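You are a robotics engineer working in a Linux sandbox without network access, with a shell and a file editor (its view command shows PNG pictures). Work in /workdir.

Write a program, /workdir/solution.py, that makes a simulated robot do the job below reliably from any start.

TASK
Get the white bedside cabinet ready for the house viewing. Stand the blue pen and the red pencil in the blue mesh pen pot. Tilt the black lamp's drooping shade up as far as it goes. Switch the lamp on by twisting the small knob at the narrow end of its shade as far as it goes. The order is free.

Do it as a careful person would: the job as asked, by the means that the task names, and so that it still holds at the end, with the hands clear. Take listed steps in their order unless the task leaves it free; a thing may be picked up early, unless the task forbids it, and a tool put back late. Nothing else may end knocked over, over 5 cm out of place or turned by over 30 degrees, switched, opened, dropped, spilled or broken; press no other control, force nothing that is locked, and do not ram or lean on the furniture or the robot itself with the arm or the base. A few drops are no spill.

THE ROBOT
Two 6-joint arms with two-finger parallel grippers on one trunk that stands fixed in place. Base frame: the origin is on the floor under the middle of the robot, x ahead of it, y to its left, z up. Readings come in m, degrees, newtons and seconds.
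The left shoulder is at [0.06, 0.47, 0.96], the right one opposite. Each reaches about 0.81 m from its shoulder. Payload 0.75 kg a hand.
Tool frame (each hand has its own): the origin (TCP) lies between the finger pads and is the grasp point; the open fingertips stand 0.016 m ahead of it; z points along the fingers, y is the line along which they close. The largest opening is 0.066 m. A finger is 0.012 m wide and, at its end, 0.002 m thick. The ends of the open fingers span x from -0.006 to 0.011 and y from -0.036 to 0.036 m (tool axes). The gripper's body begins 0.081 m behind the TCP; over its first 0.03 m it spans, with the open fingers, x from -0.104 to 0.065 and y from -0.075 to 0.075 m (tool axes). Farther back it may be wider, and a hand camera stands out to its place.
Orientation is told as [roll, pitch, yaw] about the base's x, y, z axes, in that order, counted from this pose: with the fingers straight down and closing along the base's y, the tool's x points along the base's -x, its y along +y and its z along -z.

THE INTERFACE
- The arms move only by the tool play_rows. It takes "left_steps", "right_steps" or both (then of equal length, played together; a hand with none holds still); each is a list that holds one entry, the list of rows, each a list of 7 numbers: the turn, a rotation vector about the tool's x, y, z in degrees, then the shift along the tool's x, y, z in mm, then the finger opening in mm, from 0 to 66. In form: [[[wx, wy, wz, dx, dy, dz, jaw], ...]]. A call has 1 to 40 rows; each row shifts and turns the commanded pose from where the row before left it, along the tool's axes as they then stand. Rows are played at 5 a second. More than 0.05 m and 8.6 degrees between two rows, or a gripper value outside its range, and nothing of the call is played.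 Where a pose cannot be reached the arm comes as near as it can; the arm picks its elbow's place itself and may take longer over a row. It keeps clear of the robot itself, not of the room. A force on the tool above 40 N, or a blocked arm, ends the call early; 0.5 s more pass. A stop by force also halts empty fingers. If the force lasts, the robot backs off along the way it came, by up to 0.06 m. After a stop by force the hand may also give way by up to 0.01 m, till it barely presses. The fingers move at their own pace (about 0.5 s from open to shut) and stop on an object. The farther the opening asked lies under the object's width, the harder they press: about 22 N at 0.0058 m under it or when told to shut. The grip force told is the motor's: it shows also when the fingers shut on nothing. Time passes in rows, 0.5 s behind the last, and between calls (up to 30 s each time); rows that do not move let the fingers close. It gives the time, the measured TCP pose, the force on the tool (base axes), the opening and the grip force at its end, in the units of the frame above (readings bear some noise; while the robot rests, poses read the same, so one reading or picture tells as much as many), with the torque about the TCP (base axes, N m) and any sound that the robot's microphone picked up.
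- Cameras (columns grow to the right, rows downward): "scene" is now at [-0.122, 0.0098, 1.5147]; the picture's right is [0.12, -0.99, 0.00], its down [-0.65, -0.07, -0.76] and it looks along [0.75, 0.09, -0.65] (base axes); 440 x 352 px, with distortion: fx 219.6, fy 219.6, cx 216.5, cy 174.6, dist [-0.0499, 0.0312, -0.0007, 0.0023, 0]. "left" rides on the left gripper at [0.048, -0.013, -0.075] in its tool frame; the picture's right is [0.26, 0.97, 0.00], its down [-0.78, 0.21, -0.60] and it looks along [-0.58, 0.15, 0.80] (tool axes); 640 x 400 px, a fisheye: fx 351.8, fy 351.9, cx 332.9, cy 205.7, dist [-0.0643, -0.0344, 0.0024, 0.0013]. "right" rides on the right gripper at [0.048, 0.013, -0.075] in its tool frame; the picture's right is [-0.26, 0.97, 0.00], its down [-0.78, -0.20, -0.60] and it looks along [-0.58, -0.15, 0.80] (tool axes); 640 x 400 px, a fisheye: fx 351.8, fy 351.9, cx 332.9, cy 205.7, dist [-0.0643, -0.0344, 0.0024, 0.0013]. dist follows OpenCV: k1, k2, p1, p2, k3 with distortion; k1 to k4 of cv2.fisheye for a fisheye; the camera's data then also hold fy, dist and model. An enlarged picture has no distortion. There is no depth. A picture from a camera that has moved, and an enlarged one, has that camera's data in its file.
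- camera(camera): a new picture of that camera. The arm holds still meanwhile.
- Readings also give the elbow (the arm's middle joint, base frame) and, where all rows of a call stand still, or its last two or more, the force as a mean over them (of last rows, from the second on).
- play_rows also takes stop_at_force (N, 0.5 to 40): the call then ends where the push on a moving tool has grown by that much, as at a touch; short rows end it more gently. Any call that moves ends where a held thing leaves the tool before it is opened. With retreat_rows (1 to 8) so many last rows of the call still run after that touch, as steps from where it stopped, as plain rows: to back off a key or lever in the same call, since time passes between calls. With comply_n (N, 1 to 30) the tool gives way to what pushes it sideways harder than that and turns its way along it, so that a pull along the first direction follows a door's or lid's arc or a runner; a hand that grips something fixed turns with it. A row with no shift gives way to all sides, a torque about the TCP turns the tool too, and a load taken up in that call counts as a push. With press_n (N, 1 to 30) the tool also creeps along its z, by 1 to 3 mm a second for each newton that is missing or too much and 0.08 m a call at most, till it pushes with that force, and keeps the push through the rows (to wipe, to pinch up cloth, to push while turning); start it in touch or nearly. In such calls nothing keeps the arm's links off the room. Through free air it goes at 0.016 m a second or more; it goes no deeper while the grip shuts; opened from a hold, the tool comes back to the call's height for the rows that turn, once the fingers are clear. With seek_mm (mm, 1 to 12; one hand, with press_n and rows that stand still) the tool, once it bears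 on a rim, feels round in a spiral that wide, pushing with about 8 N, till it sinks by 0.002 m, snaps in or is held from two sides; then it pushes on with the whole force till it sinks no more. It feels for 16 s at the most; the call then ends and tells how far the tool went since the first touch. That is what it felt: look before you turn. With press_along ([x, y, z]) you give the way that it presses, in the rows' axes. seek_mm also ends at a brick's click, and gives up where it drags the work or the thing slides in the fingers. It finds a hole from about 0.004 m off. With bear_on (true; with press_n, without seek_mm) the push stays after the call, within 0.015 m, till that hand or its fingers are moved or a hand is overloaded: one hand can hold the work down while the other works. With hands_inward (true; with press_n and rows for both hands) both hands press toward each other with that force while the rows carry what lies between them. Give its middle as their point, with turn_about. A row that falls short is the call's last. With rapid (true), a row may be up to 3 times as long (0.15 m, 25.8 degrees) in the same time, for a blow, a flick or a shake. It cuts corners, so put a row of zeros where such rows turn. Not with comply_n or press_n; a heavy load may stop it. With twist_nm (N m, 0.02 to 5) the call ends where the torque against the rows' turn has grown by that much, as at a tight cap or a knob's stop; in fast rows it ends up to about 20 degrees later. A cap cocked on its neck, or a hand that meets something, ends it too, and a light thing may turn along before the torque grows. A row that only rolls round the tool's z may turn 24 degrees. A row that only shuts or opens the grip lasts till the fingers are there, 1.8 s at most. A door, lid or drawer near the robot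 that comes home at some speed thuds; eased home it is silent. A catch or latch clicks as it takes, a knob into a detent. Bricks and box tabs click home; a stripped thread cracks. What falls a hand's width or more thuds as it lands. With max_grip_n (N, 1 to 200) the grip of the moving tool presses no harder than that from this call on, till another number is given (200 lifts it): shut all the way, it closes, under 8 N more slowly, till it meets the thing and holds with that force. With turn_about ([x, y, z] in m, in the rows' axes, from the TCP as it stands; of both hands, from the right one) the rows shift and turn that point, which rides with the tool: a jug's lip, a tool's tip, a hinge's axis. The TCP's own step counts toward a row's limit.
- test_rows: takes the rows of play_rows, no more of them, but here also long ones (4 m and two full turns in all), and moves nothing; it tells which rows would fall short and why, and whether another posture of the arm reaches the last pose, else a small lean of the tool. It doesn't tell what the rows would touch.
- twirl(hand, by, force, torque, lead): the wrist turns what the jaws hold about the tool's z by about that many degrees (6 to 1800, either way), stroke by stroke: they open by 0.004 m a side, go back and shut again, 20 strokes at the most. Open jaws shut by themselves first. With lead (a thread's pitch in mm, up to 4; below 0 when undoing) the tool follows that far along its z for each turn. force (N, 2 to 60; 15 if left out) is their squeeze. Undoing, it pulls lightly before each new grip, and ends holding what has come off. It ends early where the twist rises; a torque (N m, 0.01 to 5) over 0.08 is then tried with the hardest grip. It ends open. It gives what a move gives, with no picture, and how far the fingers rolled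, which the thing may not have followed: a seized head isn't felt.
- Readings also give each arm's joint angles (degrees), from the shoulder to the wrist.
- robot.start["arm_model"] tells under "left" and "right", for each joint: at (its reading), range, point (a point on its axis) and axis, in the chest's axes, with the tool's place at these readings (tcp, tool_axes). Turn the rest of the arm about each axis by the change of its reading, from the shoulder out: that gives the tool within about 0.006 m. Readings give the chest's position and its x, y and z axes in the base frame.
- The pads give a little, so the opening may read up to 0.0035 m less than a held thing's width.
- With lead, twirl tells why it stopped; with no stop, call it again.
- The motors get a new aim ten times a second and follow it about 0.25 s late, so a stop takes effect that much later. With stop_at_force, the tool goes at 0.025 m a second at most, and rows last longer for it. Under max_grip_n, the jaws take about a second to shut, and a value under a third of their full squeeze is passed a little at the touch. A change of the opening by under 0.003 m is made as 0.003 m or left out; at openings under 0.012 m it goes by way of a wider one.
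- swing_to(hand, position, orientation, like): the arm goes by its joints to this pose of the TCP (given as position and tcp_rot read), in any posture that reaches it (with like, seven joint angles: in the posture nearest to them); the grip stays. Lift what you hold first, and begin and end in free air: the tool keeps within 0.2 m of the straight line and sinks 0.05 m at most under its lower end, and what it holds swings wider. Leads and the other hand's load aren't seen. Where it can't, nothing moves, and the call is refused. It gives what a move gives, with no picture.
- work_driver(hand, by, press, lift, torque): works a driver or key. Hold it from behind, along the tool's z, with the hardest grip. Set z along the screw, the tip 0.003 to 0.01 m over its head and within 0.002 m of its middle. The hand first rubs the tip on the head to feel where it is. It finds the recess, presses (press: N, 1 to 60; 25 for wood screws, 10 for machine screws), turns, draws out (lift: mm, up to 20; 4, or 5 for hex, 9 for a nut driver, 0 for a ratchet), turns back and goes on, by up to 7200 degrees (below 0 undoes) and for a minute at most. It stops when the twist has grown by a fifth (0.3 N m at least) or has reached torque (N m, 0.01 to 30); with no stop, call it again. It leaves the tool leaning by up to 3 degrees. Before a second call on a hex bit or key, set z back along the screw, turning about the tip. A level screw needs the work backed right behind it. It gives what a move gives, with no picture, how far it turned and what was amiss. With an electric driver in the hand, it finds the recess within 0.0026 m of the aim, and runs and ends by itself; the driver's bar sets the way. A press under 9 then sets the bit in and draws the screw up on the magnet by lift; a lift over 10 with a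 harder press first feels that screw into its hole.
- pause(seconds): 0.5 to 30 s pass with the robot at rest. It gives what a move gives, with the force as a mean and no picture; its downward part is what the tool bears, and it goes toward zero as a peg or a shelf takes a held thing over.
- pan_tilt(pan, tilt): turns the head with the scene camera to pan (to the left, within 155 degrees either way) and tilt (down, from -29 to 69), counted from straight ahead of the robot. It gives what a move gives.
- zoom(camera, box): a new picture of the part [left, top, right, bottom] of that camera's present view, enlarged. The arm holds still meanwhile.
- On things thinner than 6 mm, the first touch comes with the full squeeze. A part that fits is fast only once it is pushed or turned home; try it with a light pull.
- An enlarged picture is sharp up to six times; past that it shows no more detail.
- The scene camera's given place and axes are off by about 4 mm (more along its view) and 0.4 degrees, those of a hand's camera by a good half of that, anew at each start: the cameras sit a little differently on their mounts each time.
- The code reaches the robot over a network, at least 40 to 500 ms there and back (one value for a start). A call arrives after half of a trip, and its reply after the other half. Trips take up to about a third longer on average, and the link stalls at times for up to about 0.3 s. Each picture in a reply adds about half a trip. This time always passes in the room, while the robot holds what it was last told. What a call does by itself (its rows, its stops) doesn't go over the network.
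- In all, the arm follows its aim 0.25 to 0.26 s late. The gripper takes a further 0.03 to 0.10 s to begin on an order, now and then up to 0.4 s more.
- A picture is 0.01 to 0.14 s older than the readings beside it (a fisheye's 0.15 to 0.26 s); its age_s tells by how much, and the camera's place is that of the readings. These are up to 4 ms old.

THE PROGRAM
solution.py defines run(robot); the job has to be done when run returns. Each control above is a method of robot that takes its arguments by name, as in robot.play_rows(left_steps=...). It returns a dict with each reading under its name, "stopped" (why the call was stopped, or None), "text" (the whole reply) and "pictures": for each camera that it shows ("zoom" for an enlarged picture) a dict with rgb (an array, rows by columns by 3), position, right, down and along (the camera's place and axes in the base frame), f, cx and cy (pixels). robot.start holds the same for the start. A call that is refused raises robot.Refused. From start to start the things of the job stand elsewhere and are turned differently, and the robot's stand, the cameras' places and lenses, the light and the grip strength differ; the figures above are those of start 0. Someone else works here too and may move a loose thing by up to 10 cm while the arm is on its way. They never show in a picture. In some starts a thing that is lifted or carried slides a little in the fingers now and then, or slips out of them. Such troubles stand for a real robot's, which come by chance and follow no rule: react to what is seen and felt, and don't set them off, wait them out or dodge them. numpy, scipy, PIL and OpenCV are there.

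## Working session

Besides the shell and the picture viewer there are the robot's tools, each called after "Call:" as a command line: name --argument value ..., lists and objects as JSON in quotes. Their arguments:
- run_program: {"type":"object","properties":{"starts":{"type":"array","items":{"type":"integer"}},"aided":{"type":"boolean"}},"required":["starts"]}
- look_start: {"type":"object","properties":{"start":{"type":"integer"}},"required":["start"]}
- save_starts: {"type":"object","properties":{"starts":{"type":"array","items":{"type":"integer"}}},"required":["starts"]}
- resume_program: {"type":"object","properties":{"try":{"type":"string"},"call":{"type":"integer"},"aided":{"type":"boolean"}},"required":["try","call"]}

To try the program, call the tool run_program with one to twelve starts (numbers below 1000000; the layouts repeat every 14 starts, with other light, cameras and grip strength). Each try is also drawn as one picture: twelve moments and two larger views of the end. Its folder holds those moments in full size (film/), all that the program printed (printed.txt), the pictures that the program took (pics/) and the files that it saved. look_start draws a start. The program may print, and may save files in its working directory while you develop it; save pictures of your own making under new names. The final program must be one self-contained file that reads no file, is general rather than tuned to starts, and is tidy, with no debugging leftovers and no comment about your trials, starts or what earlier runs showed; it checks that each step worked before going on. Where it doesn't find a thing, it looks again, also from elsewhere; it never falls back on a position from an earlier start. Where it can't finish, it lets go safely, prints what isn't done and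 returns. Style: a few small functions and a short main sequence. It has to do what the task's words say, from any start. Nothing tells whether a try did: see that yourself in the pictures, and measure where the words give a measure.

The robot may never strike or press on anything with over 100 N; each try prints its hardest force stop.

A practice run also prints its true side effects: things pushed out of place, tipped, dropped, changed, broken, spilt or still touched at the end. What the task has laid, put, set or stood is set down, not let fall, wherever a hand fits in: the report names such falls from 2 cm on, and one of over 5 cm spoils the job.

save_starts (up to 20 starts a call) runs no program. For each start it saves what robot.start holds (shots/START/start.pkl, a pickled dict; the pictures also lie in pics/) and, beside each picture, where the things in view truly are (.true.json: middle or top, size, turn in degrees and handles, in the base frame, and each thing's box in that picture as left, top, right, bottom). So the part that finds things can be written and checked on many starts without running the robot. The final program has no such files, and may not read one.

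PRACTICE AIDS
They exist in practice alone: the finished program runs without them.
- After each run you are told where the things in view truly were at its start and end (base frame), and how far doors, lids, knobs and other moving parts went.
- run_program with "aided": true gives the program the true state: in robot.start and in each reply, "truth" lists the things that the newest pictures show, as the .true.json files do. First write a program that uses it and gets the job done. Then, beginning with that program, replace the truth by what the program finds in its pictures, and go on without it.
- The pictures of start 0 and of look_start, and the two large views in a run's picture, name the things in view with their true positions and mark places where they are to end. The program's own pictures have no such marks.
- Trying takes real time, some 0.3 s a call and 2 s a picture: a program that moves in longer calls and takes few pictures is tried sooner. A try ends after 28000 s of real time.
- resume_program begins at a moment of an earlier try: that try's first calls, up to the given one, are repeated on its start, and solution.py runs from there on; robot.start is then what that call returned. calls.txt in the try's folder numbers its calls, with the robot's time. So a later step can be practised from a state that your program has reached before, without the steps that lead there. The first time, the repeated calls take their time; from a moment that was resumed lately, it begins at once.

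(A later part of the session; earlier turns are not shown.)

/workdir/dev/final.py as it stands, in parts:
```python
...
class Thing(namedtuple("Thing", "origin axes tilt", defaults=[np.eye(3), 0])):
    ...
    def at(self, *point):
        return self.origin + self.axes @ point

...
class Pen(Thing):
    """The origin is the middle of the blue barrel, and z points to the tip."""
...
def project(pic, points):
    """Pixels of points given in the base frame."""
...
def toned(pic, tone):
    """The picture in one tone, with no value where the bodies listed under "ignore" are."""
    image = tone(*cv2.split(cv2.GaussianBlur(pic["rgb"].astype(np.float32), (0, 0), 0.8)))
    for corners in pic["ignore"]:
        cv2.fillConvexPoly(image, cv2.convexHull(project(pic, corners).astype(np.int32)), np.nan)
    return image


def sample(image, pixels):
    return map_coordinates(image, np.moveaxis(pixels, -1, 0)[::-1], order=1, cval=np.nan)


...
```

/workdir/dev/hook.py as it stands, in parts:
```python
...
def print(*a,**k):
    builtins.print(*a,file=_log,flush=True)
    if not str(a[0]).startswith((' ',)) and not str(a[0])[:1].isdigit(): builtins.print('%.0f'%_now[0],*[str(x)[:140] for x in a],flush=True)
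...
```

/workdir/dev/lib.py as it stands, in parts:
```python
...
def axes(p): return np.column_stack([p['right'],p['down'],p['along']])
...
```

```bash
cd /workdir/dev; sed -n 1,470p final.py
```

```text
"""Tidy the bedside cabinet: raise the lamp's shade, pot the pen and the pencil, switch the lamp on.

The head camera tells where things are. The arms' readings are off by centimetres, so every
contact is aimed afresh with the camera of the hand that makes it.
"""
import itertools
import warnings
from collections import namedtuple
from contextlib import suppress
from functools import partial

import cv2
import numpy as np
from scipy.ndimage import map_coordinates
from scipy.spatial import cKDTree
from scipy.spatial.transform import Rotation

warnings.filterwarnings("ignore", "Gimbal lock")

X, Y, Z = np.eye(3)
DOWN = np.diag([-1.0, 1.0, -1.0])       # tool axes with the fingers straight down
TOP, DEPTH = 0.72, 0.325                # height and depth of the cabinet
RANDOM = np.random.default_rng(0)


class Failed(Exception):
    """A step did not work out."""


def require(condition, complaint):
    if not condition:
        raise Failed(complaint)


# ---------------------------------------------------------------- geometry

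def unit(v):
    return v / np.linalg.norm(v, axis=-1, keepdims=True)


def turn(axis, degrees):
    return Rotation.from_rotvec(axis * np.radians(degrees)).as_matrix()


def frame(z, x):
    """Axes with the given z, and x as near as can be to the given one."""
    z = unit(z)
    x = unit(x - z * (x @ z))
    return np.column_stack([x, np.cross(z, x), z])


def lathe(profile):
    """Points and normals of the surface swept round z by a profile of (z, radius) in mm."""
    corners = np.array(profile) / 1000
    edges = np.diff(corners, axis=0)
    slopes = np.arctan2(-edges[:, 1], edges[:, 0])
    rings = []
    for corner, edge, slope, before in zip(corners, edges, slopes, [slopes[0], *slopes]):
        rings += [(*corner, s) for s in np.arange(before, slope, 0.07)]
        count = int(np.linalg.norm(edge) / 0.003) + 1
        rings += [(*(corner + edge * (i + 0.5) / count), slope) for i in range(count)]
    z, r, slope = np.array(rings).T[:, :, None]
    angle = np.radians(np.arange(0, 360, 4))
    radial = np.column_stack([np.cos(angle), np.sin(angle), 0 * angle])
    points = r[..., None] * radial + z[..., None] * Z
    normals = np.cos(slope)[..., None] * radial + np.sin(slope)[..., None] * Z
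    return np.stack([points, normals]).reshape(2, -1, 3)


def cylinder(bottom, top, radius):
    return lathe([(bottom, radius - 1), (bottom, radius), (top, radius), (top, radius - 1)])


def placed(skin, origin, axes):
    return np.stack([origin + skin[0] @ axes.T, skin[1] @ axes.T])


def tube(path, radius):
    """Points and normals of a tube along a path given in mm."""
    path = np.array(path, float)
    return np.hstack([placed(lathe([(0, radius), (np.linalg.norm(b - a), radius)]), a / 1000, frame(b - a, Y))
                      for a, b in zip(path, path[1:])])


# ---------------------------------------------------------------- the things

def brightness(red, green, blue):
    return np.log((red + green + blue) / 3 + 20)


def matt(*colours):
    """Brightness without the highlights on glossy paint."""
    return cv2.morphologyEx(brightness(*colours), cv2.MORPH_OPEN, cv2.getStructuringElement(cv2.MORPH_ELLIPSE, (9, 9)))


def not_blue(red, green, blue):
    return -2 * np.clip((blue - np.maximum(red, green)) / (blue + 25) - 0.04, 0, 0.3)


def not_red(red, green, blue):
    return -2 * np.clip((red - green - np.abs(green - blue)) / (red + 25) - 0.08, 0, 0.3)


def not_black(*colours):
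    return 3 * np.max(colours, axis=0) - 2 * np.min(colours, axis=0)


def blueness(red, green, blue):
    return blue - red


class Thing(namedtuple("Thing", "origin axes tilt", defaults=[np.eye(3), 0])):
    """A thing in a pose. Each kind has a SHAPE, a PLAN (half length and radius of its outline
    from above) and a tone, the mix of colours in which it looks darker than its surroundings."""

    def at(self, *point):
        return self.origin + self.axes @ point

    def distance(self, other):
        return np.linalg.norm(self.origin - other.origin)

    def skin(self, chosen=slice(None)):
        return placed(self.SHAPE[:, chosen], self.origin, self.axes)

    def chrome(self, chosen):
        return np.zeros(len(chosen), bool)

    def changed(self, change, about):
        """The thing shifted along (mm) and turned round (degrees) the axes of about, and tilted."""
        spin = turn(about.axes @ change[3:6], 1)
        origin = about.at(*change[:3] / 1000) + spin @ (self.origin - about.origin)
        return type(self)(origin, spin @ self.axes, self.tilt + change[6])

    def carried(self, before, after):
        """The thing, moved along with another from one pose to the next."""
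        spin = after.axes @ before.axes.T
        return type(self)(after.origin + spin @ (self.origin - before.origin), spin @ self.axes)


BASE = Thing(np.zeros(3))


class Lamp(Thing):
    """Its x points away from the shade's mouth and its y along the hinge; tilt is the angle of
    the shade's axis from the vertical."""
    PARTS = [lathe([(0, 69), (0, 70), (7.5, 73), (18, 73), (22, 66), (23, 60)]),
             tube([(30, 0, 50), (30, 0, 100), (31, 0, 140), (19, 0, 189), (4, 0, 226), (-17, 0, 257),
                   (-42, 0, 289)], 5.1),
             lathe([(-149, 57), (-149.4, 58), (-118.5, 52.9), (-97.4, 48.7), (-71.1, 41), (-52, 26.5), (-42.2, 22.4),
                    (-4.9, 22.4), (-0.4, 19), (1.3, 2.3), (9, 2.3), (9.6, 5), (15.5, 5), (17, 0)])]
    SHAPE, PLAN, tone = np.hstack(PARTS), (0, 0.073), staticmethod(matt)
    PART = np.repeat(["base", "stem", "shade"], [part.shape[1] for part in PARTS])
    RAISED = 97.2

    def shade(self):
        """Middle of the shade's narrow end, with z along the knob and x to the underside."""
        axes = self.axes @ turn(Y, self.tilt)
        return Thing(self.at(-0.0451, 0, 0.2968) + axes @ [-0.0232, 0, 0.0284], axes)

    def skin(self, chosen=slice(None)):
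        hinged = self.PART[chosen, None] == "shade"
        return np.where(hinged, placed(self.SHAPE[:, chosen], *self.shade()[:2]), super().skin(chosen))

    def chrome(self, chosen):
        return self.PART[chosen] == "stem"


class Pot(Thing):
    RADIUS, HEIGHT = 0.04, 0.098
    SHAPE, PLAN, tone = cylinder(0, 98, 40), (0, 0.04), staticmethod(not_blue)
    EMPTY, FILLED = cylinder(0, 100, 48), lathe([(0, 48), (130, 66), (160, 45)])       # room that it takes up


class Pen(Thing):
    """The origin is the middle of the blue barrel, and z points to the tip."""
    ENDS, HOLD, SIDE = (-0.05, 0.092), 0.036, 0.01
    SHAPE = lathe([(-41, 2.5), (-41, 3.3), (-36, 4.6), (0, 4.85), (40.5, 4.6), (40.5, 3.6)])
    PLAN, tone = (0.036, 0.005), staticmethod(not_blue)


class Pencil(Thing):
    """The origin is the middle of the red paint, and z runs along it."""
    ENDS, HOLD, SIDE = (-0.086, 0.086), 0.048, -0.014
    SHAPE, PLAN, tone = cylinder(-68, 68, 3.6), (0.065, 0.004), staticmethod(not_red)


# ---------------------------------------------------------------- seeing

def lens(pic):
    return Thing(pic["position"], np.column_stack([pic["right"], pic["down"], pic["along"]]))


def project(pic, points):
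    """Pixels of points given in the base frame."""
    local = (points - pic["position"]) @ lens(pic).axes
    across = np.linalg.norm(local[..., :2], axis=-1, keepdims=True) + 1e-9
    angle = np.minimum(np.arctan2(across, local[..., 2:]), 1.3)
    if pic.get("model") == "fisheye":
        radius = angle * np.polyval([*pic["dist"][::-1], 1], angle ** 2)
    else:
        radius = np.tan(angle)
        if "dist" in pic:
            radius *= np.polyval([pic["dist"][1], pic["dist"][0], 1], np.minimum(radius, 1) ** 2)
    return local[..., :2] * radius / across * [pic["f"], pic.get("fy", pic["f"])] + [pic["cx"], pic["cy"]]


def toned(pic, tone):
    """The picture in one tone, with no value where the bodies listed under "ignore" are."""
    image = tone(*cv2.split(cv2.GaussianBlur(pic["rgb"].astype(np.float32), (0, 0), 0.8)))
    for corners in pic["ignore"]:
        cv2.fillConvexPoly(image, cv2.convexHull(project(pic, corners).astype(np.int32)), np.nan)
    return image


def sample(image, pixels):
    return map_coordinates(image, np.moveaxis(pixels, -1, 0)[::-1], order=1, cval=np.nan)


def outline(pic, skin, spacing):
    """Indices of evenly spread skin points that stand against the background in the picture."""
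    sight = unit(skin[0] - pic["position"])
    distance = np.linalg.norm(skin[0] - pic["position"], axis=1)
    facing = np.abs((sight * skin[1]).sum(1))
    edge = np.argsort(facing)[:np.count_nonzero(facing < 0.04)]
    beside = unit(skin[0, edge] + 0.005 * skin[1, edge] - pic["position"])
    free = cKDTree(sight, balanced_tree=False).query(beside)[0] * distance[edge] > 0.003
    cells = np.round(beside[free] * distance.mean() / spacing)
    return edge[free][np.unique(cells, axis=0, return_index=True)[1]]


def share_of(result):
    return result[1]


def fit(pic, guess, spread, about):
    """Lay a thing's outline on the picture's edges, first by a narrowing random search round guess,
    then by least squares. Returns the thing and the share of its outline that was found."""
    image, spread = toned(pic, guess.tone), np.array(spread, float)

    def linearised(change, width):
        """Pixels inside and outside the outline, how they move with each number, and which are chrome."""
        edge = outline(pic, guess.changed(change * spread, about).skin(), max(width, 0.002))
        depth = np.minimum(width, np.where(guess.chrome(edge), 0.004, guess.PLAN[1]))[:, None]
        skins = [guess.changed(c * spread, about).skin(edge) for c in [change, *(change + np.eye(7) / 10)]]
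        pixels = project(pic, np.array([[points - depth * out, points + width * out] for points, out in skins]))
        return pixels[0], (pixels[1:] - pixels[0]) * 10, guess.chrome(edge)

    def search():
        change, scatter, count = np.zeros(7), 1.5 * np.eye(7), 5000
        for width in np.geomspace(0.01, 0.0015, 10):
            pixels, slopes, chrome = linearised(change, width)
            tries = RANDOM.multivariate_normal(change, scatter, count)
            inside, outside = sample(image, pixels + np.tensordot(tries - change, slopes, 1)).swapaxes(0, 1)
            contrast = np.nan_to_num(outside - inside)
            found = np.clip(np.where(chrome, np.abs(contrast), contrast) / 0.5, 0, 1).mean(1)
            best = tries[np.argsort(0.002 * (tries ** 2).sum(1) - found)[:50]]
            change, scatter, count = best.mean(0), 1.7 * np.cov(best.T) + 1e-4 * np.eye(7), 600
        return change

    def polish(change):
        for reach in (5, 5, 4, 3, 2, 1.5, 1.5):
            pixels, slopes, chrome = linearised(change, 0.001)
            middle, across = pixels.mean(0), unit(pixels[1] - pixels[0])
            mm = np.maximum(np.linalg.norm(pixels[1] - pixels[0], axis=1) / 2, 1)
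            offsets = np.linspace(-reach, reach, 41)[:, None] * mm
            inside, outside = (sample(image, middle + (offsets[..., None] + side) * across) for side in (-1.5, 1.5))
            step = np.nan_to_num(np.where(chrome, np.abs(outside - inside), outside - inside))
            miss, sharp = offsets[step.argmax(0), np.arange(len(mm))], step.max(0) > 0.2
            jacobian, move = (slopes.mean(1) * across).sum(2).T, np.zeros(7)
            for _ in range(5):
                misfit = (miss - jacobian @ move) / (mm * reach / 3)
                weighted = jacobian.T * sharp * np.where(chrome, 0.2, 1) / (1 + misfit ** 2)
                move = np.linalg.solve(weighted @ jacobian + np.eye(7), weighted @ miss - change)
            change = change + move
        shown = ~np.isnan(sample(image, middle)) & ~chrome
        found = sharp & shown & (np.abs(miss) < mm)
        return guess.changed(change * spread, about), found.sum() / max(shown.sum(), 40)

    return max(map(polish, [np.zeros(7), search(), search(), search()]), key=share_of)


def fingertip_match(pic, hand, slips):
    """How well the open fingertips fit the picture if the camera sits off its told place by each slip."""
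    rim = np.array([(11.6, 46.5, -5.7), (7.8, 34.5, 16.3), (7.8, 33, 16.3), (-2.1, 33, 16.3), (-9.7, 35, -5.7)])
    rims = np.array([rim, rim[::-1] * [1, -1, 1]]) / 1000 - slips[:, None, None]
    corners = project(pic, hand.origin + rims @ hand.axes.T)
    points = np.linspace(corners[:, :, :-1], corners[:, :, 1:], 8)[1:-1]
    out = 1.5 * unit(np.diff(corners, axis=2))[..., ::-1] * [-1, 1]
    image = toned(dict(pic, ignore=[]), brightness)
    return np.clip(sample(image, points + out) - sample(image, points - out), -0.2, 0.6).mean((0, 2, 3))


class Room:
    """What has been seen, and what the arms have to keep clear of."""
    GRID = np.stack(np.meshgrid(np.arange(0.2, 0.74, 0.002), np.arange(-0.32, 0.46, 0.002), TOP + 0.004,
                                indexing="ij"), -1)[:, :, 0]
    MIDDLE = np.array([0.44, 0.07, TOP])

    def __init__(self, robot):
        self.robot, self.head = robot, dict(robot.start["pictures"]["scene"], camera="scene", ignore=[])
        self.wall, self.lamp, self.pot, self.twisted, self.lifted = 0.6, None, None, False, set()
        self.left, self.right = Arm(self, "left"), Arm(self, "right")

    def close_up(self, view, centre, size, ignore=()):
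        """Enlarged picture that shows size metres round a point of a camera's view."""
        middle = project(view, centre)
        half = np.array([1.25, 1]) * size * view["f"] / np.linalg.norm(centre - view["position"])
        box = np.clip([middle - half, middle + half], 0, view["rgb"].shape[1::-1]).round().astype(int)
        pic = self.robot.zoom(camera=view["camera"], box=box.ravel().tolist())["pictures"]["zoom"]
        return dict(pic, ignore=view["ignore"] + list(ignore))

    def views(self, target=MIDDLE):
        """The cabinet from the head and, for as long as more views are asked for, from the hands."""
        yield self.head
        lookouts = (self.left, 0.44, 0.27, 1.12), (self.left, 0.3, 0.12, 1.08), (self.right, 0.3, -0.2, 1.05)
        for arm, x, y, z in lookouts:
            with suppress(Failed):
                arm.look_at(target, [(x, y, z), (x - 0.05, y + 0.04 * arm.side, z)])
                yield arm.picture()
                arm.park()

    def find(self, kind):
        for view in self.views():
            thing = {Lamp: self.lamp_in, Pot: self.pot_in}.get(kind, partial(self.stick_in, kind))(view)
            if thing is not None:
                return thing
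        raise Failed(f"the {kind.__name__.lower()} was not found")

    def from_above(self, pic, tone):
        return sample(toned(pic, tone), project(pic, self.GRID))

    def spot(self, pic, kind):
        """The place and direction on the cabinet at which the kind's plan stands out most."""
        image = self.from_above(pic, kind.tone)
        image = np.nan_to_num(image, nan=np.nanmedian(image))
        (half, radius), found = kind.PLAN, []
        offsets = np.moveaxis(np.mgrid[-50:51, -50:51, :1][..., 0], 0, -1) * 0.002
        for yaw in range(0, 180 if half else 1, 4):
            along = turn(Z, yaw) @ X
            gap = np.linalg.norm(offsets - np.clip(offsets @ along, -half, half)[..., None] * along, axis=2) - radius
            inner, outer = gap < 0, np.abs(gap - 0.009) < 0.005
            contrast = cv2.filter2D(image, -1, outer / outer.sum() - inner / inner.sum())
            contrast[self.GRID[..., 0] > self.wall - radius] = 0
            found.append((contrast.max(), self.GRID.reshape(-1, 3)[contrast.argmax()], along))
        return max(found, key=lambda place: place[0])[1:]

    def find_wall(self):
        """The cabinet's top is lighter than the wall behind it and the gap before it."""
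        image = self.from_above(self.close_up(self.head, self.MIDDLE, 0.3), brightness)[:, 70:-70]
        drop = np.clip(np.nan_to_num(image[:-4] - image[4:]), -0.15, 0.15).mean(1)
        depth = round(DEPTH / 0.002)
        self.wall = self.GRID[np.argmax(drop[depth:] - drop[:-depth]) + depth + 2, 0, 0] + 0.02

    def lamp_in(self, view):
        foot = self.spot(self.close_up(view, self.MIDDLE, 0.3), Lamp)[0] - [0.012, 0, 0.004]
        pic, askew = self.close_up(view, foot + [0, 0.04, 0.2], 0.23), 0.3 if view is self.head else 3
        guesses = [Lamp(foot, turn(Z, yaw), tilt) for yaw in (-90, -60, -120) for tilt in (40, 80)]
        for guess in [self.lamp] * (self.lamp is not None) + guesses:
            lamp, share = fit(pic, guess, [12, 12, 3, askew, askew, 15, 15], guess)
            if share > 0.7:
                return lamp

    def pot_in(self, view):
        """The pot where it last stood, or else where it stands out most."""
        askew = 0.3 if view is self.head else 3
        for known in (self.pot, None):
            x, y, _ = known.origin if known else self.spot(self.close_up(view, self.MIDDLE, 0.3), Pot)[0]
            pot = Pot(np.array([x, y, TOP]))
            pot, share = fit(self.close_up(view, pot.at(0, 0, 0.05), 0.12), pot, [15, 15, 2, askew, askew, 0, 0], pot)
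            if share > 0.55:
                return pot

    def stick_in(self, kind, view):
        """The pen or the pencil as it lies on the cabinet."""
        pot = self.pot_in(view) or self.pot
        bulk = placed(Pot.FILLED if kind in self.lifted else Pot.EMPTY, *pot[:2])[0]
        place, along = self.spot(self.close_up(view, self.MIDDLE, 0.3, [bulk]), kind)
        pic, stick = self.close_up(view, place, 0.12), kind(place, frame(along, Z))
        stick, share = fit(pic, stick, [1, 4, 8, 4, 0.3, 0, 0], stick)
        beyond = sample(toned(pic, brightness), project(pic, np.array([stick.at(0, 0, z) for z in (-0.058, 0.058)])))
        if beyond[0] < beyond[1]:                                   # the pen's black grip is next to its tip
            stick = kind(stick.origin, stick.axes @ DOWN)
        return stick if share > 0.45 else None

    def survey(self):
        """With the arms out of the way, see where the lamp and the pot stand."""
        self.left.park()
        self.right.park()
        self.find_wall()
        self.lamp = self.find(Lamp)
        self.pot = self.find(Pot)

    def obstacles(self, mover):
        """Points on the lamp, the pot and the other arm, to look up by nearness."""
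        other = self.right if mover is self.left else self.left
        centres, radii = other.balls(other.position[None], other.axes[None])
        return cKDTree(np.vstack([centres[0] + radii[:, None] * way for way in (X, Y, Z, -X, -Y, -Z)]
                                 + [thing.skin()[0, ::7] for thing in (self.lamp, self.pot) if thing]))


# ---------------------------------------------------------------- moving

class Arm:
    """Joints are counted as: turn of the shoulder, slope of the upper arm, bend of the elbow and
    three angles of the wrist. The wrist always stays bent the same way, so it never flips."""
    UPPER, FORE, HAND = 0.306, 0.3, 0.2
    EASY = np.array([(-140, -30, 45, -150, 30, -150), (140, 72, 135, 150, 110, 150)])
    LIMITS = np.array([(-170, -80, 22, -170, 12, -170), (170, 80, 155, 170, 122, 170)])
    BODY = np.array([(0, 55, -95, 24), (0, -55, -95, 24), (0, 0, -100, 32), (46, 0, -95, 26), (-50, 0, -110, 25),
                     (-88, 0, -115, 28), (0, 0, -150, 38)]) / 1000      # balls: centre and radius
    FINGER = np.array([(0, 3, 10, 6), (0, 6, -15, 10), (0, 10, -50, 17)]) / 1000
    FINGER_HULL = np.array([*itertools.product((-7, 12), (-1.5, 5), [17.5]),
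                            *itertools.product((-14, 20), (-1, 44), (-45, -65))]) / 1000
    SLIPS = np.mgrid[-8:8.1:0.5, -6:6.1:0.5, -9:9.1:1].reshape(3, -1).T / 1000

    def __init__(self, room, hand):
        self.robot, self.room, self.hand, self.side = room.robot, room, hand, 1 if hand == "left" else -1
        self.shoulder, self.home = np.array([(0.06, 0.47 * self.side, 0.96), (0.26, 0.42 * self.side, 1.13)])
        self.jaw, self.load, self.source, self.clicks = 66, np.empty((0, 4)), None, 0
        self.read(self.robot.start)
        self.aim = self.position, self.axes
        pic = self.robot.start["pictures"][hand]
        self.camera = lens(pic).carried(Thing(*self.aim), BASE)
        self.slip_match = fingertip_match(pic, Thing(*self.aim), self.SLIPS) - 500 * (self.SLIPS ** 2).sum(1)

    def read(self, reply):
        self.position, self.opening = np.array(reply[self.hand + "_position"]), reply[self.hand + "_opening"]
        self.axes = Rotation.from_euler("xyz", reply[self.hand + "_tcp_rot"], degrees=True).as_matrix() @ DOWN
        self.posture = reply[self.hand + "_joint angles"]
        self.clicks += "click" in str(reply.get("heard"))
        return reply

    def joints(self, positions, axes):
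        reach = positions - self.HAND * axes[:, :, 2] - self.shoulder
        cosine = ((reach ** 2).sum(1) - self.UPPER ** 2 - self.FORE ** 2) / (2 * self.UPPER * self.FORE)
        bend = np.arccos(np.clip(cosine, -1, 1))
        swing = np.arctan2(reach[:, 1], reach[:, 0])
        slope = (np.arctan2(np.hypot(reach[:, 0], reach[:, 1]), reach[:, 2])
                 - np.arctan2(self.FORE * np.sin(bend), self.UPPER + self.FORE * np.cos(bend)))
        forearm = Rotation.from_euler("ZY", np.column_stack([swing, slope + bend]))
        wrist = (forearm.inv() * Rotation.from_matrix(axes)).as_euler("ZYZ")
        return np.degrees(np.column_stack([swing, slope, bend, wrist]))

    def balls(self, positions, axes):
        """Centres and radii of balls that cover hand, load and forearm in each pose."""
        finger = self.FINGER + [0, self.jaw / 2000, 0, 0]
        hand = np.vstack([finger, finger * [1, -1, 1, 1], self.BODY, self.load])
        upper = Rotation.from_euler("ZY", self.joints(positions, axes)[:, :2], degrees=True).apply(self.UPPER * Z)
        forearm = np.linspace(positions - self.HAND * axes[:, :, 2], self.shoulder + upper, 6, axis=1)
        centres = np.concatenate([positions[:, None] + hand[:, :3] @ axes.swapaxes(1, 2), forearm], axis=1)
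        return centres, np.append(hand[:, 3], [0.042] * 6)

    def rate(self, positions, axes, floor=TOP):
        """For each course of poses: how awkward it is, and for each pose the least gap that it leaves
        and by how many degrees it is out of reach."""
        shape, positions, axes = positions.shape[:2], positions.reshape(-1, 3), axes.reshape(-1, 3, 3)
        centres, radii = self.balls(positions, axes)
        x, y, z = np.moveaxis(centres, -1, 0)
        gaps = np.min([self.room.obstacles(self).query(centres, distance_upper_bound=0.12)[0], z - floor,
                       self.room.wall - x,
                       np.maximum(self.room.wall - 0.05 - x, y + 0.28),                 # window frame
                       np.maximum(x - 0.175, z - 0.833),                                # the robot's own deck
                       np.maximum(np.hypot(x - 0.06, np.abs(y) - 0.47) - 0.07, z - 1)], axis=0) - radii
        joints = self.joints(positions, axes)
        strain = np.abs(joints - np.clip(joints, *self.EASY)) / np.abs(self.LIMITS - self.EASY).min(0)
        excess = np.abs(joints - np.clip(joints, *self.LIMITS)).max(1)
        cost = ((np.maximum(0.05 - gaps, 0) / 0.025) ** 4).sum(1) + (strain ** 2).sum(1) + 300 * excess
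        return cost.reshape(shape).mean(1), gaps.min(1).reshape(shape), excess.reshape(shape)

    def choose(self, options, course, dislike=lambda *option: 0, floor=TOP):
```

```bash
cd /workdir/dev; sed -n 470,930p final.py
```

```text
    def choose(self, options, course, dislike=lambda *option: 0, floor=TOP):
        """The option whose course of poses suits the arm best."""
        options = list(options)
        courses = [course(*option) for option in options]
        cost, gaps, excess = self.rate(*(np.array([[pose[i] for pose in c] for c in courses]) for i in (0, 1)), floor)
        best = np.argmin(cost + [dislike(*option) for option in options])
        require(excess[best].max() < 2, f"it is out of the {self.hand} arm's reach")
        require(gaps[best].min() > -0.015, f"there is no room for the {self.hand} hand")
        return options[best]

    def play(self, rows, **how):
        for first in range(0, len(rows), 40):
            steps = [[[float(value) for value in row] for row in rows[first:first + 40]]]
            reply = self.read(self.robot.play_rows(**{self.hand + "_steps": steps}, **how))
            if reply["stopped"] or "press_n" in how:
                self.aim = self.position, self.axes
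            require(not reply["stopped"], reply["stopped"])
        return reply

    def follow(self, poses, step, **how):
        """Straight from pose to pose."""
        rows = []
        for position, axes in poses:
            (before, held), self.aim = self.aim, (position, axes)
            spin = Rotation.from_matrix(held.T @ axes).as_rotvec(degrees=True)
            count = int(max(np.linalg.norm(position - before) / step, np.linalg.norm(spin) / 7)) + 1
            shift = (position - before) * 1000 / count
            rows += [[*spin / count, *shift @ held @ turn(spin, i / count), self.jaw] for i in range(count)]
        return self.play(rows, **how)

    def move(self, position, axes, within=0.0015):
        """Straight to a pose, aiming beyond it as far as the soft joints stop short of it."""
        lead, twist = np.zeros(3), np.zeros(3)
        for _ in range(14):
            self.follow([(position + lead, turn(twist, 1) @ axes)] * 2, step=0.01)
            if np.linalg.norm(position - self.position) < within:
                return
            lead = np.clip(lead + position - self.position, -0.014, [0.014, 0.014, 0.032])
            twist = np.clip(twist + Rotation.from_matrix(axes @ self.axes.T).as_rotvec(degrees=True), -3, 3)
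        require(np.linalg.norm(position - self.position) < within + 0.008, f"the {self.hand} hand did not get there")

    def travel(self, position, axes):
        """To a pose through free air, bending the way round whatever is near it."""
        ends = self.joints(np.array([self.position, position]), np.array([self.axes, axes]))
        count = int(max(np.linalg.norm(position - self.position) / 0.02, np.ptp(ends, axis=0).max() / 6)) + 4
        joints, line = np.linspace(*ends, count), np.linspace(self.position, position, count)
        turns = (Rotation.from_euler("ZY", np.column_stack([joints[:, 0], joints[:, 1] + joints[:, 2]]), degrees=True)
                 * Rotation.from_euler("ZYZ", joints[:, 3:], degrees=True)).as_matrix()
        waves = np.sin(np.outer(np.linspace(0, np.pi, count), [1, 2, 3])) / [1, 2, 3]
        tries = np.zeros((1, 3, 3))
        for scatter in (0.1, 0.07, 0.05, 0.03, 0.02, 0.01):
            tries = np.vstack([tries, RANDOM.choice(tries, 100) + RANDOM.normal(0, scatter, (100, 3, 3))])
            cost, gaps, excess = self.rate(line + waves @ tries, np.tile(turns, (len(tries), 1, 1, 1)))
            best = np.argsort(cost + 30 * (tries ** 2).sum((1, 2)))[:5]
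            tries, gaps, excess = tries[best], gaps[best[0]], excess[best[0]]
        require(gaps.min() > min(gaps[0], gaps[-1], 0.03) - 0.012 and excess.max() < excess[0] + 3,
                f"the {self.hand} hand has no free way")
        self.follow(zip((line + waves @ tries[0])[1:], turns[1:]), step=0.03)
        self.move(position, axes, within=0.006)

    def grip(self, jaw, force=200):
        self.jaw = jaw
        self.play([[0, 0, 0, 0, 0, 0, jaw]], max_grip_n=force)

    def press(self, way, force, seconds, **how):
        rows = [[0, 0, 0, 0, 0, 0, self.jaw]] * round(5 * seconds)
        self.play(rows, press_n=force, press_along=(way @ self.axes).tolist(), **how)

    def relax(self):
        """Stop pressing: aim at the very pose that the hand is in, but for its sag."""
        orientation = Rotation.from_matrix(self.axes @ DOWN).as_euler("xyz", degrees=True)
        self.aim = self.position + 0.008 * Z, self.axes
        self.read(self.robot.swing_to(hand=self.hand, position=self.aim[0].tolist(),
                                      orientation=orientation.tolist(), like=self.posture))

    def back_off(self, distance):
        self.move(self.position - distance * self.axes[:, 2], self.axes, within=0.01)

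    def parked(self):
        return np.linalg.norm(self.position - self.home) < 0.02

    def park(self):
        if not self.parked():
            self.travel(self.home, DOWN)

    def look_at(self, target, places):
        """Bring the camera to one of the places, with the target upright between the open fingers."""
        def pose(place, roll):
            eye = Thing(np.array(place), frame(target - place, np.cross(target - place, Z)) @ turn(Z, roll))
            return BASE.carried(self.camera, eye)[:2]

        self.grip(66)
        self.travel(*pose(*self.choose(itertools.product(places, (0, 180)), lambda *style: [pose(*style)])))

    def picture(self):
        """A picture from this hand, its camera's place set right by where it shows the fingertips."""
        pic = self.robot.camera(camera=self.hand)["pictures"][self.hand]
        if self.opening > 0.065:
            self.slip_match += fingertip_match(pic, Thing(self.position, self.axes), self.SLIPS)
        hulls = [(self.FINGER_HULL + Y * self.opening / 2) * [1, side, 1] for side in (1, -1)]
        return dict(pic, camera=self.hand, position=pic["position"] + self.axes @ self.SLIPS[self.slip_match.argmax()],
                    ignore=[self.position + hull @ self.axes.T for hull in hulls])

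    def sight(self, thing, *spreads, leeway=0.1):
        """The thing as this hand's camera has it, which takes in the errors of the arm's readings.
        Each further spread is tried only while the fit is poor."""
        pic, seen, share = self.picture(), thing, 0
        for spread in spreads:
            if share < 0.6:
                seen, share = max((seen, share), fit(pic, thing, spread, Thing(self.position)), key=share_of)
        require(share > 0.45 and seen.distance(thing) < leeway,
                f"the {self.hand} hand does not see the {type(thing).__name__.lower()} where it was")
        return seen


# ---------------------------------------------------------------- the lamp

ROUGH = np.array([14, 14, 12, 3.5, 3.5, 3.5, 0.5])      # how far a hand may be from where it is read


def stem_pose(lamp, back, yaw, pitch):
    axes = lamp.axes @ turn(Z, yaw) @ turn(Y, -pitch) @ frame(-X, -Z)
    return lamp.at(0.03, 0, 0.145) - back * axes[:, 2], axes


def lifting_pose(lamp, tilt, gap, back, yaw, pitch):
    """The fingers under the shade, at a gap from it."""
    shade = lamp._replace(tilt=tilt).shade()
    axes = lamp.axes @ turn(Y, (tilt - 90) / 2) @ turn(Z, yaw) @ turn(X, -pitch) @ frame(Y, -Z)
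    return shade.at(0.059 + gap, 0, -0.12) - back * axes[:, 2], axes


def hold_stem(arm, lamp):
    arm.grip(66)
    style = arm.choose(itertools.product((-5, -15, -25, -35), (15, 23, 30)),
                       lambda *style: [stem_pose(lamp, back, *style) for back in (0.09, 0)],
                       lambda yaw, pitch: (yaw / 15) ** 2)
    arm.travel(*stem_pose(lamp, 0.09, *style))
    seen = arm.sight(lamp, ROUGH, 2 * ROUGH, 3 * ROUGH)
    arm.move(*stem_pose(seen, 0.035, *style))
    seen = arm.sight(seen, ROUGH / 3)
    arm.move(*stem_pose(seen, 0, *style))
    arm.grip(0)
    require(0.005 < arm.opening < 0.016, "the lamp's stem is not in the fingers")
    arm.press(-Z, 10, 2, bear_on=True)


def push_shade_up(arm, lamp):
    arm.grip(66)
    style = arm.choose(itertools.product((0, -10, -20, -30), (0, 10, 20)),
                       lambda *style: [lifting_pose(lamp, lamp.tilt, 0.035, back, *style) for back in (0.11, 0)]
                       + [lifting_pose(lamp, Lamp.RAISED, 0, 0, *style)])
    arm.travel(*lifting_pose(lamp, lamp.tilt, 0.035, 0.11, *style))
    seen = arm.sight(lamp, ROUGH, 2 * ROUGH, 3 * ROUGH)
    arm.grip(0)
    arm.move(*lifting_pose(seen, lamp.tilt, 0.025, 0.08, *style), within=0.004)
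    arm.move(*lifting_pose(seen, lamp.tilt, 0.025, 0, *style), within=0.004)
    sweep = [lifting_pose(seen, tilt, 0, 0, *style) for tilt in np.linspace(lamp.tilt, Lamp.RAISED, 9)]
    arm.follow([(position + 0.015 * Z, axes) for position, axes in sweep], step=0.006)
    arm.press(Z, 8, 5)
    arm.relax()
    arm.move(*lifting_pose(seen, Lamp.RAISED, 0.025, 0, *style), within=0.008)
    arm.move(*lifting_pose(seen, Lamp.RAISED, 0.025, 0.11, *style), within=0.02)


def shade_is_up(room):
    return room.lamp.tilt > Lamp.RAISED - 3


def raise_shade(room):
    """The hinge is stiff and the lamp light, so one hand holds the stem while the other pushes."""
    hold_stem(room.right, room.lamp)
    push_shade_up(room.left, room.lamp)
    room.lamp = room.lamp._replace(tilt=Lamp.RAISED)
    room.right.relax()
    room.right.grip(66)
    room.right.back_off(0.09)


def knob_pose(lamp, back, aside):
    """Slightly below the knob's axis, so that the grip presses the shade against its stop and not off it."""
    shade = lamp.shade()
    axes = shade.axes @ turn(Z, -45) @ frame(-Z, X)
    return shade.at(0.0014, 0.001, 0.023 + back) + aside * axes[:, 0], axes


def straddle_knob(arm, lamp):
    """Look and move until the knob is between the open fingertips."""
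    for _ in range(4):
        arm.move(*knob_pose(lamp, 0, 0), within=0.001)
        lamp = arm.sight(lamp, ROUGH / 4)
        miss = (knob_pose(lamp, 0, 0)[0] - arm.position) @ arm.axes
        if np.abs(miss).max() < 0.0016:
            return lamp
    raise Failed("the fingers do not come to rest round the knob")


def twist_knob(arm):
    """One stroke of 60 degrees, with a grip so light that it slips at the knob's stop."""
    arm.grip(0, 12)
    require(0.006 < arm.opening < 0.013, "the knob is not in the fingers")
    arm.follow([(arm.aim[0], arm.aim[1] @ turn(Z, -60))], step=0.01)
    require(arm.opening > 0.006, "the knob slid out of the fingers")
    arm.grip(66)


def switch_on(room):
    """The switch clicks half way round, so the stroke after the one that clicks ends at the stop."""
    arm = room.right
    arm.grip(66)
    arm.travel(*knob_pose(room.lamp, 0.06, 0.07))
    seen = arm.sight(room.lamp, ROUGH, 2 * ROUGH, 3 * ROUGH)
    arm.move(*knob_pose(seen, 0.03, 0.04), within=0.004)
    seen = arm.sight(seen, ROUGH / 3)
    arm.move(*knob_pose(seen, 0.015, 0), within=0.003)
    seen = arm.sight(seen, ROUGH / 4)
    arm.clicks = 0
    for _ in range(3):
        seen, clicked = straddle_knob(arm, seen), arm.clicks
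        twist_knob(arm)
        if clicked:
            break
    arm.back_off(0.06)
    room.twisted = True


def lamp_is_on(room):
    """Lit, the inside of the shade is the brightest thing in the room."""
    if not room.twisted:
        return False
    shade = room.lamp.shade()
    room.left.look_at(shade.at(0, 0, -0.12), itertools.product((0.28, 0.34), (0.32, 0.38), (1.05, 1.12)))
    pic, mouth = room.left.picture(), placed(lathe([(-149, 0), (-149, 58)]), *shade[:2])[0]
    grey = pic["rgb"].mean(2)
    return np.nanpercentile(sample(grey, project(pic, mouth)), 75) > 0.93 * np.percentile(grey, 99.5)


# ---------------------------------------------------------------- pen and pencil

def pot_from_both(room):
    """The pot as the head and the right hand, which keeps watch beside it, see it; None where it is hidden."""
    return room.pot_in(room.head), room.pot_in(room.right.picture())


def grasp_pose(stick, back, way, slope, lean):
    """Fingertips round the stick near one end, sloping toward the other, which lies along way * z."""
    along = way * stick.axes[:, 2]
    axes = turn(along, lean) @ frame(-Z + along * along[2], -along) @ turn(Y, slope - 90)
    return stick.at(0, 0, stick.ENDS[way < 0] + way * stick.HOLD) - (0.012 + back) * axes[:, 2], axes


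def touch_down(arm, stick, style):
    """Straddle the stick and lower the fingertips onto the cabinet; that tells its height, too."""
    position, axes = grasp_pose(stick, 0, *style)
    arm.move(position + 0.012 * Z, axes, within=0.003)
    arm.press(-Z, 3, 6)
    arm.relax()
    height = arm.position[2] - position[2] - abs(axes[2, 1]) * arm.opening / 2
    return arm.sight(stick._replace(origin=stick.origin + height * Z), [8, 8, 0, 2, 2, 2, 0], leeway=0.02)


def hover_over(room, stick):
    """Bring the left hand close. Returns the stick as that hand sees it, and the style of grasp."""
    arm, pots = room.left, pot_from_both(room)
    room.pot = pots[0] or room.pot
    arm.grip(36)
    style = arm.choose(itertools.product((1, -1), range(48, 91, 7), (0, -8, 8, -16, 16)),
                       lambda *style: [grasp_pose(stick, back, *style) for back in (0.11, 0.07, 0.035, 0)],
                       lambda way, slope, lean: ((slope - 65) / 12) ** 2 + (lean / 5) ** 2, floor=TOP - 0.035)
    arm.travel(*grasp_pose(stick, 0.11, *style))
    for before, now in zip(pots, pot_from_both(room)):
        require(not (before and now) or now.distance(before) < 0.015, "the pot has been moved")
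    arm.grip(66)
    seen = arm.sight(stick._replace(origin=stick.origin + 0.005 * Z), [16, 16, 0, 2, 2, 4, 0])
    arm.grip(36)
    arm.move(*grasp_pose(seen, 0.04, *style), within=0.004)
    return arm.sight(seen, [8, 8, 0, 2, 2, 2, 0], leeway=0.02), style


def pick_up(room, stick):
    """Returns the stick's pose in the tool's axes."""
    arm, (seen, style) = room.left, hover_over(room, stick)
    for _ in range(3):
        seen = touch_down(arm, seen, style)
        miss = (grasp_pose(seen, 0, *style)[0] - arm.position) @ arm.axes
        if np.abs(miss).max() < 0.008:
            break
    held = seen.carried(Thing(arm.position, arm.axes), BASE)
    arm.grip(16)                            # slanting fingers rise off the cabinet as they close
    arm.press(-Z, 3, 3)
    arm.relax()
    arm.grip(0)
    require(0.003 < arm.opening < 0.015, "the fingers closed on nothing")
    held = held._replace(origin=held.origin * [1, 0, 1], axes=frame(held.axes[:, 2] * [1, 0, 1], Y))
    arm.load = np.array([[*held.at(0, 0, z), 0.008] for z in np.linspace(*held.ENDS, 7)])
    arm.source = arm.position, arm.axes
    room.lifted.add(type(stick))
    arm.back_off(0.07)
    return held


def lower_end(held):
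    """The free end of a stick in the tool's axes, with z pointing out of it."""
    near, far = sorted((held.at(0, 0, z) for z in held.ENDS), key=np.linalg.norm)
    return Thing(far, frame(far - near, Z))


def potting_pose(pot, held, height, yaw):
    """The stick's lower end at a height over the pot's floor. Each stick has its own side of the pot,
    and leans away from the hand as it goes in."""
    axes = turn(Z, yaw) @ turn(Y, np.interp(height, [0, Pot.HEIGHT], [15, 5])) @ frame(-Z, X)
    middle = pot.origin + 0.05 * Z + held.SIDE * axes[:, 1]
    return BASE.carried(lower_end(held), Thing(middle + (height - 0.05) * axes[:, 2] / axes[2, 2], axes))[:2]


def side_view(room):
    """A picture from the right hand, with the camera's place corrected by the pot."""
    pic = room.close_up(room.right.picture(), room.pot.at(0, 0, 0.12), 0.19)
    seen, share = fit(pic, room.pot, ROUGH, Thing(room.right.position))
    require(share > 0.4, "the right hand does not see the pot where it was")
    eye = lens(pic).carried(seen, room.pot)
    return dict(pic, position=eye.origin, ignore=[], **dict(zip(("right", "down", "along"), eye.axes.T)))


def locate_held(room, held):
    """Where the stick really is, from two sides; again in the tool's axes."""
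    hand = Thing(room.left.position, room.left.axes)
    stick = held.carried(BASE, hand)
    front, side = room.close_up(room.head, stick.origin, 0.14), side_view(room)
    for pic, shift, spin in ((front, 16, 12), (side, 14, 8), (front, 4, 2)):
        about = Thing(stick.origin, frame(stick.origin - pic["position"], Z))
        stick, share = fit(pic, stick, [shift, shift, 0, 0, 0, spin, 0], about)
        require(share > 0.35, "it is not seen in the hand")
    return stick.carried(hand, BASE)


def hang_over_pot(room, held):
    """Bring the stick's lower end just above the pot, until both cameras show it there."""
    arm, pot = room.left, None
    for _ in range(6):
        if pot is None or room.pot.distance(pot) > 0.02:
            pot = room.pot
            yaw, = arm.choose(itertools.product(range(-150, 1, 15)),
                              lambda yaw: [potting_pose(pot, held, height, yaw) for height in (0.15, 0.12, 0)],
                              lambda yaw: ((yaw + 90) / 40) ** 2, floor=TOP - 0.04)
            arm.travel(*potting_pose(pot, held, 0.145, yaw))
        else:
            arm.move(*potting_pose(room.pot, held, 0.115, yaw), within=0.004)
        room.pot = room.pot_in(room.head) or room.pot
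        held = locate_held(room, held)
        miss = potting_pose(room.pot, held, 0.115, yaw)[0] - arm.position
        if np.linalg.norm(miss) < 0.012:
            return held, yaw
    raise Failed("it does not come to hang over the pot")


def lower_into_pot(room, held):
    """Until the stick's lower end is just over the floor of the pot, and the pot still round it."""
    for _ in range(3):
        held, yaw = hang_over_pot(room, held)
        pot = room.pot
        for height in (0.105, 0.06, 0.015):
            room.left.move(*potting_pose(pot, held, height, yaw), within=0.005)
        room.pot = room.pot_in(room.head) or pot
        if room.pot.distance(pot) < 0.03:
            return
        room.left.move(*potting_pose(pot, held, 0.13, yaw), within=0.01)
    raise Failed("the pot does not stay in its place")


def set_down(arm):
    """Lower what the hand holds until it is borne, and leave it there."""
    arm.press(-Z, 2, 3)
    arm.relax()
    arm.grip(30)
    arm.load = np.empty((0, 4))
    arm.move(arm.position + 0.04 * Z - 0.05 * arm.axes[:, 2], arm.axes, within=0.02)


def put_in_pot(kind, room):
    stick = room.find(kind)
    room.right.look_at(room.pot.at(0, 0, 0.12), itertools.product((0.24, 0.28), (-0.24, -0.18), (0.92, 0.97)))
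    lower_into_pot(room, pick_up(room, stick))
    set_down(room.left)


def shows_in_pot(kind, room, view):
    """In the pot's mouth the pencil shows as a red bar and the pen's grip as a black one. If that is
    too deep down, the head still sees the pen's barrel as an even bar before the mottled mesh."""
    pot = room.pot_in(view)
    if not pot:
        return False
    middles = np.mgrid[-32:33:2, -32:33:2, :1].T.reshape(-1, 1, 1, 3)
    bar = np.moveaxis(np.mgrid[-9:10:2, -2:3:2, :1][..., 0], 0, -1)
    bars = np.vstack([middles + bar @ turn(Z, yaw) for yaw in range(0, 180, 8)]) / 1000
    bars = bars[np.linalg.norm(bars, axis=-1).max((1, 2)) < Pot.RADIUS - 0.006]
    pic = room.close_up(view, pot.at(0, 0, Pot.HEIGHT / 2), 0.12)
    pixels = project(pic, pot.at(0, 0, Pot.HEIGHT) + bars @ pot.axes.T)
    red, black, blue = (sample(toned(pic, tone), pixels) for tone in (not_red, not_black, blueness))
    red, black, mottle = (bars.mean((1, 2)) for bars in (red < -0.15, black, np.abs(np.diff(blue, axis=1))))
    if kind is Pencil:
        return red.max() > 0.25
    even = (red < 0.05) & (mottle < np.nanmedian(mottle) / 4)
    return any(black < np.nanmedian(black) / 3) or (view is room.head and any(even))


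def is_in_pot(kind, room):
    """The stick has been lifted, does not lie on the cabinet, and one of the cameras shows it in the pot."""
    return (kind in room.lifted and not room.stick_in(kind, room.head)
            and any(shows_in_pot(kind, room, view) for view in room.views(room.pot.origin)))


# ---------------------------------------------------------------- the job

def let_go(arm):
    """After a mishap: lay a held stick back where it came from, open the hand and draw it back."""
    troubles = Failed, arm.robot.Refused
    with suppress(*troubles):
        arm.grip(arm.jaw)
        if len(arm.load) and arm.opening > 0.003:
            with suppress(*troubles):
                arm.travel(arm.source[0] - 0.07 * arm.source[1][:, 2], arm.source[1])
                arm.move(arm.source[0] + 0.015 * Z, arm.source[1], within=0.005)
            set_down(arm)
    arm.load = np.empty((0, 4))
    if arm.rate(arm.position[None, None], arm.axes[None, None])[1].min() < 0.04:
        for step in (arm.relax, partial(arm.grip, 66), partial(arm.back_off, 0.06)):
            with suppress(*troubles):
                step()


def accomplish(room, name, is_done, do):
    """Look, act and look again, until the step is seen to be done."""
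    for tries_left in range(4, -1, -1):
        try:
            room.survey()
            if is_done(room):
                return True
            if tries_left:
                do(room)
        except (Failed, ValueError, room.robot.Refused) as trouble:
            print(f"{name}: {trouble}")
            let_go(room.left)
            let_go(room.right)
    return False


def run(robot):
    room = Room(robot)
    steps = [("raising the shade", shade_is_up, raise_shade),
             ("standing the pen in the pot", partial(is_in_pot, Pen), partial(put_in_pot, Pen)),
             ("standing the pencil in the pot", partial(is_in_pot, Pencil), partial(put_in_pot, Pencil)),
             ("switching the lamp on", lamp_is_on, switch_on)]
    for _ in range(2):                      # a later step may have undone an earlier one
        undone = [step[0] for step in steps if not accomplish(room, *step)]
    for arm in (room.left, room.right):
        with suppress(Failed, robot.Refused):
            arm.park()
    print("Not done: " + ", ".join(undone) if undone else "All done.")
```

View /workdir/runs/036_start70022/top.png

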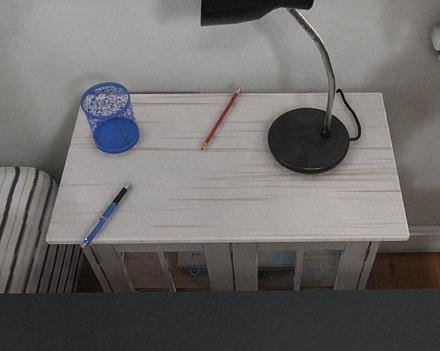

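```bash
cd /workdir/dev; cp final.py /workdir/solution.py; cat res1.py; cat build.sh; cat hook.py | head -120
```

```text
def run(robot):
    room = resumed_room(robot); room.lifted.add(Pen); print('  WALL', room.wall)
    snap('top', room.close_up(room.head, room.MIDDLE, 0.3))
    try:
        put_in_pot(Pen, room)
    except Failed as e:
        print('failed', e)
#!/bin/bash
cat /workdir/dev/sol.py /workdir/dev/hook.py $1 > /workdir/solution.py

# ------------------------------------------------ development logging (not part of the final program)
import os, sys, time, pickle
np.set_printoptions(precision=4, suppress=True, linewidth=200)
import builtins
_log=open('log.txt','w'); _now=[0.]
def print(*a,**k):
    builtins.print(*a,file=_log,flush=True)
    if not str(a[0]).startswith((' ',)) and not str(a[0])[:1].isdigit(): builtins.print('%.0f'%_now[0],*[str(x)[:140] for x in a],flush=True)
_n=[0]; MOM=[0]; TRUTH={}
def _overlay(pic,ls):
    im=pic['rgb'][:,:,::-1].copy()
    for l,col in zip(ls,[(0,255,0),(0,200,255)]):
        s=l.skin()
        for u,v in project(pic,s[0,outline(pic,s,.004)]):
            if abs(u)<3000 and abs(v)<3000: cv2.circle(im,(int(u+.5),int(v+.5)),1 if col[1]==255 else 0,col,-1)
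    return im
_fit=fit
def fit(pic,guess,spread,centre):
    t,s=_fit(pic,guess,spread,centre); _n[0]+=1
    print('  FIT %02d %s share %.2f'%(_n[0],type(t).__name__,s),'at',t.origin,'moved mm',((t.origin-guess.origin)*1000).round(1),'rot',Rotation.from_matrix(t.axes@guess.axes.T).as_rotvec(degrees=True).round(1),
          *(['tilt %.1f'%(t.tilt-62.2),'cap moved',((t.shade().origin-guess.shade().origin)*1000).round(1)] if isinstance(t,Lamp) else ['z',t.axes[:,2].round(3)]))
    pickle.dump(dict(pic=pic,kind=type(guess).__name__,guess=tuple(guess),spread=spread,about=tuple(centre),result=tuple(t),share=s),open('fit%02d.pkl'%_n[0],'wb'))
    cv2.imwrite('fit%02d.png'%_n[0],_overlay(pic,[t,guess])); return t,s
_read=Arm.read
def _rd(self,r):
    _read(self,r); _now[0]=r['time']; h=self.hand; f=sys._getframe(1); names=[]
    while f and len(names)<5 and f.f_code.co_name!='run':
        if f.f_code.co_name not in('play','follow'): names.append(f.f_code.co_name+':%d'%f.f_lineno)
        f=f.f_back
    print('%5.1f'%r['time'],h[0],'<'.join(names[:2]),self.position,*(['lag',((self.aim[0]-self.position)*1000).round(1),Rotation.from_matrix(self.aim[1]@self.axes.T).as_rotvec(degrees=True).round(1)] if hasattr(self,'aim') else []),'F',r[h+'_wrist_force'],'o',r[h+'_opening'],'q',[round(q) for i,q in enumerate(r[h+'_joint angles']) if i!=2],(r.get('stopped') or '')[:150],r.get('heard') or '',*(['M',r[h+'_moment']] if MOM[0] else []))
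    _truth(r); return r
def _truth(r):
    for t in r.get('truth',[]):
        v=(t['centre'],t.get('now'),t.get('yaw'),t.get('tilt'))
        if TRUTH.get(t['name'])!=v and not any(w in t['name'] for w in ('cord','book','door')): print('     T',t['name'],*v)
        TRUTH[t['name']]=v
Arm.read=_rd
_cu=Room.close_up
def _close(self,*a):
    class P:
        def zoom(_,**k):
            r=rb.zoom(**k); _truth(r); return r
    rb=self.robot; self.robot=P()
    try: return _cu(self,*a)
    finally: self.robot=rb
Room.close_up=_close
_choose=Arm.choose
def _ch(self,options,course,*a,**k):
    o=_choose(self,options,course,*a,**k); c=course(*o); P=np.array([p[0] for p in c]);A=np.array([p[1] for p in c])
    cost,g,_=self.rate(P[None],A[None],k.get('floor',TOP)); print('  CHOOSE',o,'cost %.1f'%cost[0],'gaps',g[0].round(3),'joints',self.joints(P,A).round().astype(int).tolist()); return o
Arm.choose=_ch
_req=require
def require(c,why):
    if not c: print('  FAILED:',why)
    _req(c,why)
def resumed_room(robot):
    st=dict(robot.pause(seconds=.5)); st['pictures']={c:robot.camera(camera=c)['pictures'][c] for c in ('scene','left','right')}
    robot.start=st; room=Room(robot); room.survey(); return room
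def snap(name,pic):
    cv2.imwrite(name+'.png',pic['rgb'][:,:,::-1]); pickle.dump(pic,open(name+'.pkl','wb'))
```

```bash
cd /workdir/dev; cat > t56.py <<'E'
import pickle,glob,sys,numpy as np
from final import *
def load(f):
    d=pickle.load(open(f,'rb')); return d
d=load('/workdir/runs/036_start70022/fit04.pkl'); pic=d['pic']; s=Pen(*d['result'])
print('z',s.axes[:,2])
pts=np.array([[[s.at(0,y,sg*z) for y in (0,-0.009,0.009)] for z in (0.052,0.058,0.064)] for sg in (-1,1)])
v=sample(toned(pic,brightness),project(pic,pts)); print(v.round(2))
E
python t56.py; ls /workdir/runs | wc -l; ls /workdir/runs | awk -F_ '{print $1}' | uniq -c | tr '\n' ' '; ls /workdir/runs/*/fit*.pkl | wc -l; ls /workdir/runs/035_start70022/pics | head -20
```

```text
z [-9.10330135e-01  4.13882777e-01 -3.05446918e-04]
[[[4.1  4.86 5.  ]
  [4.11 4.87 4.99]
  [4.08 4.83 5.02]]

 [[4.24 4.56 4.18]
  [3.71 4.19 4.26]
  [4.17 3.87 3.55]]]
174
      1 002       1 003       1 004       1 005       1 006       1 007       1 008       1 009       1 010       1 011       2 012       4 013       1 014       1 015       3 016       3 017       1 018       6 019       8 020      12 021       1 022       8 023      12 024       4 025       6 026       5 027      12 028      12 029      12 030      12 031      12 032       2 033      12 034      12 035       1 036 7101
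000_left.json
000_left.png
000_right.json
000_right.png
000_scene.json
000_scene.png
007_zoom.json
007_zoom.png
008_zoom.json
008_zoom.png
009_zoom.json
009_zoom.png
010_zoom.json
010_zoom.png
011_zoom.json
011_zoom.png
016_right.json
016_right.png
020_right.json
020_right.png
```

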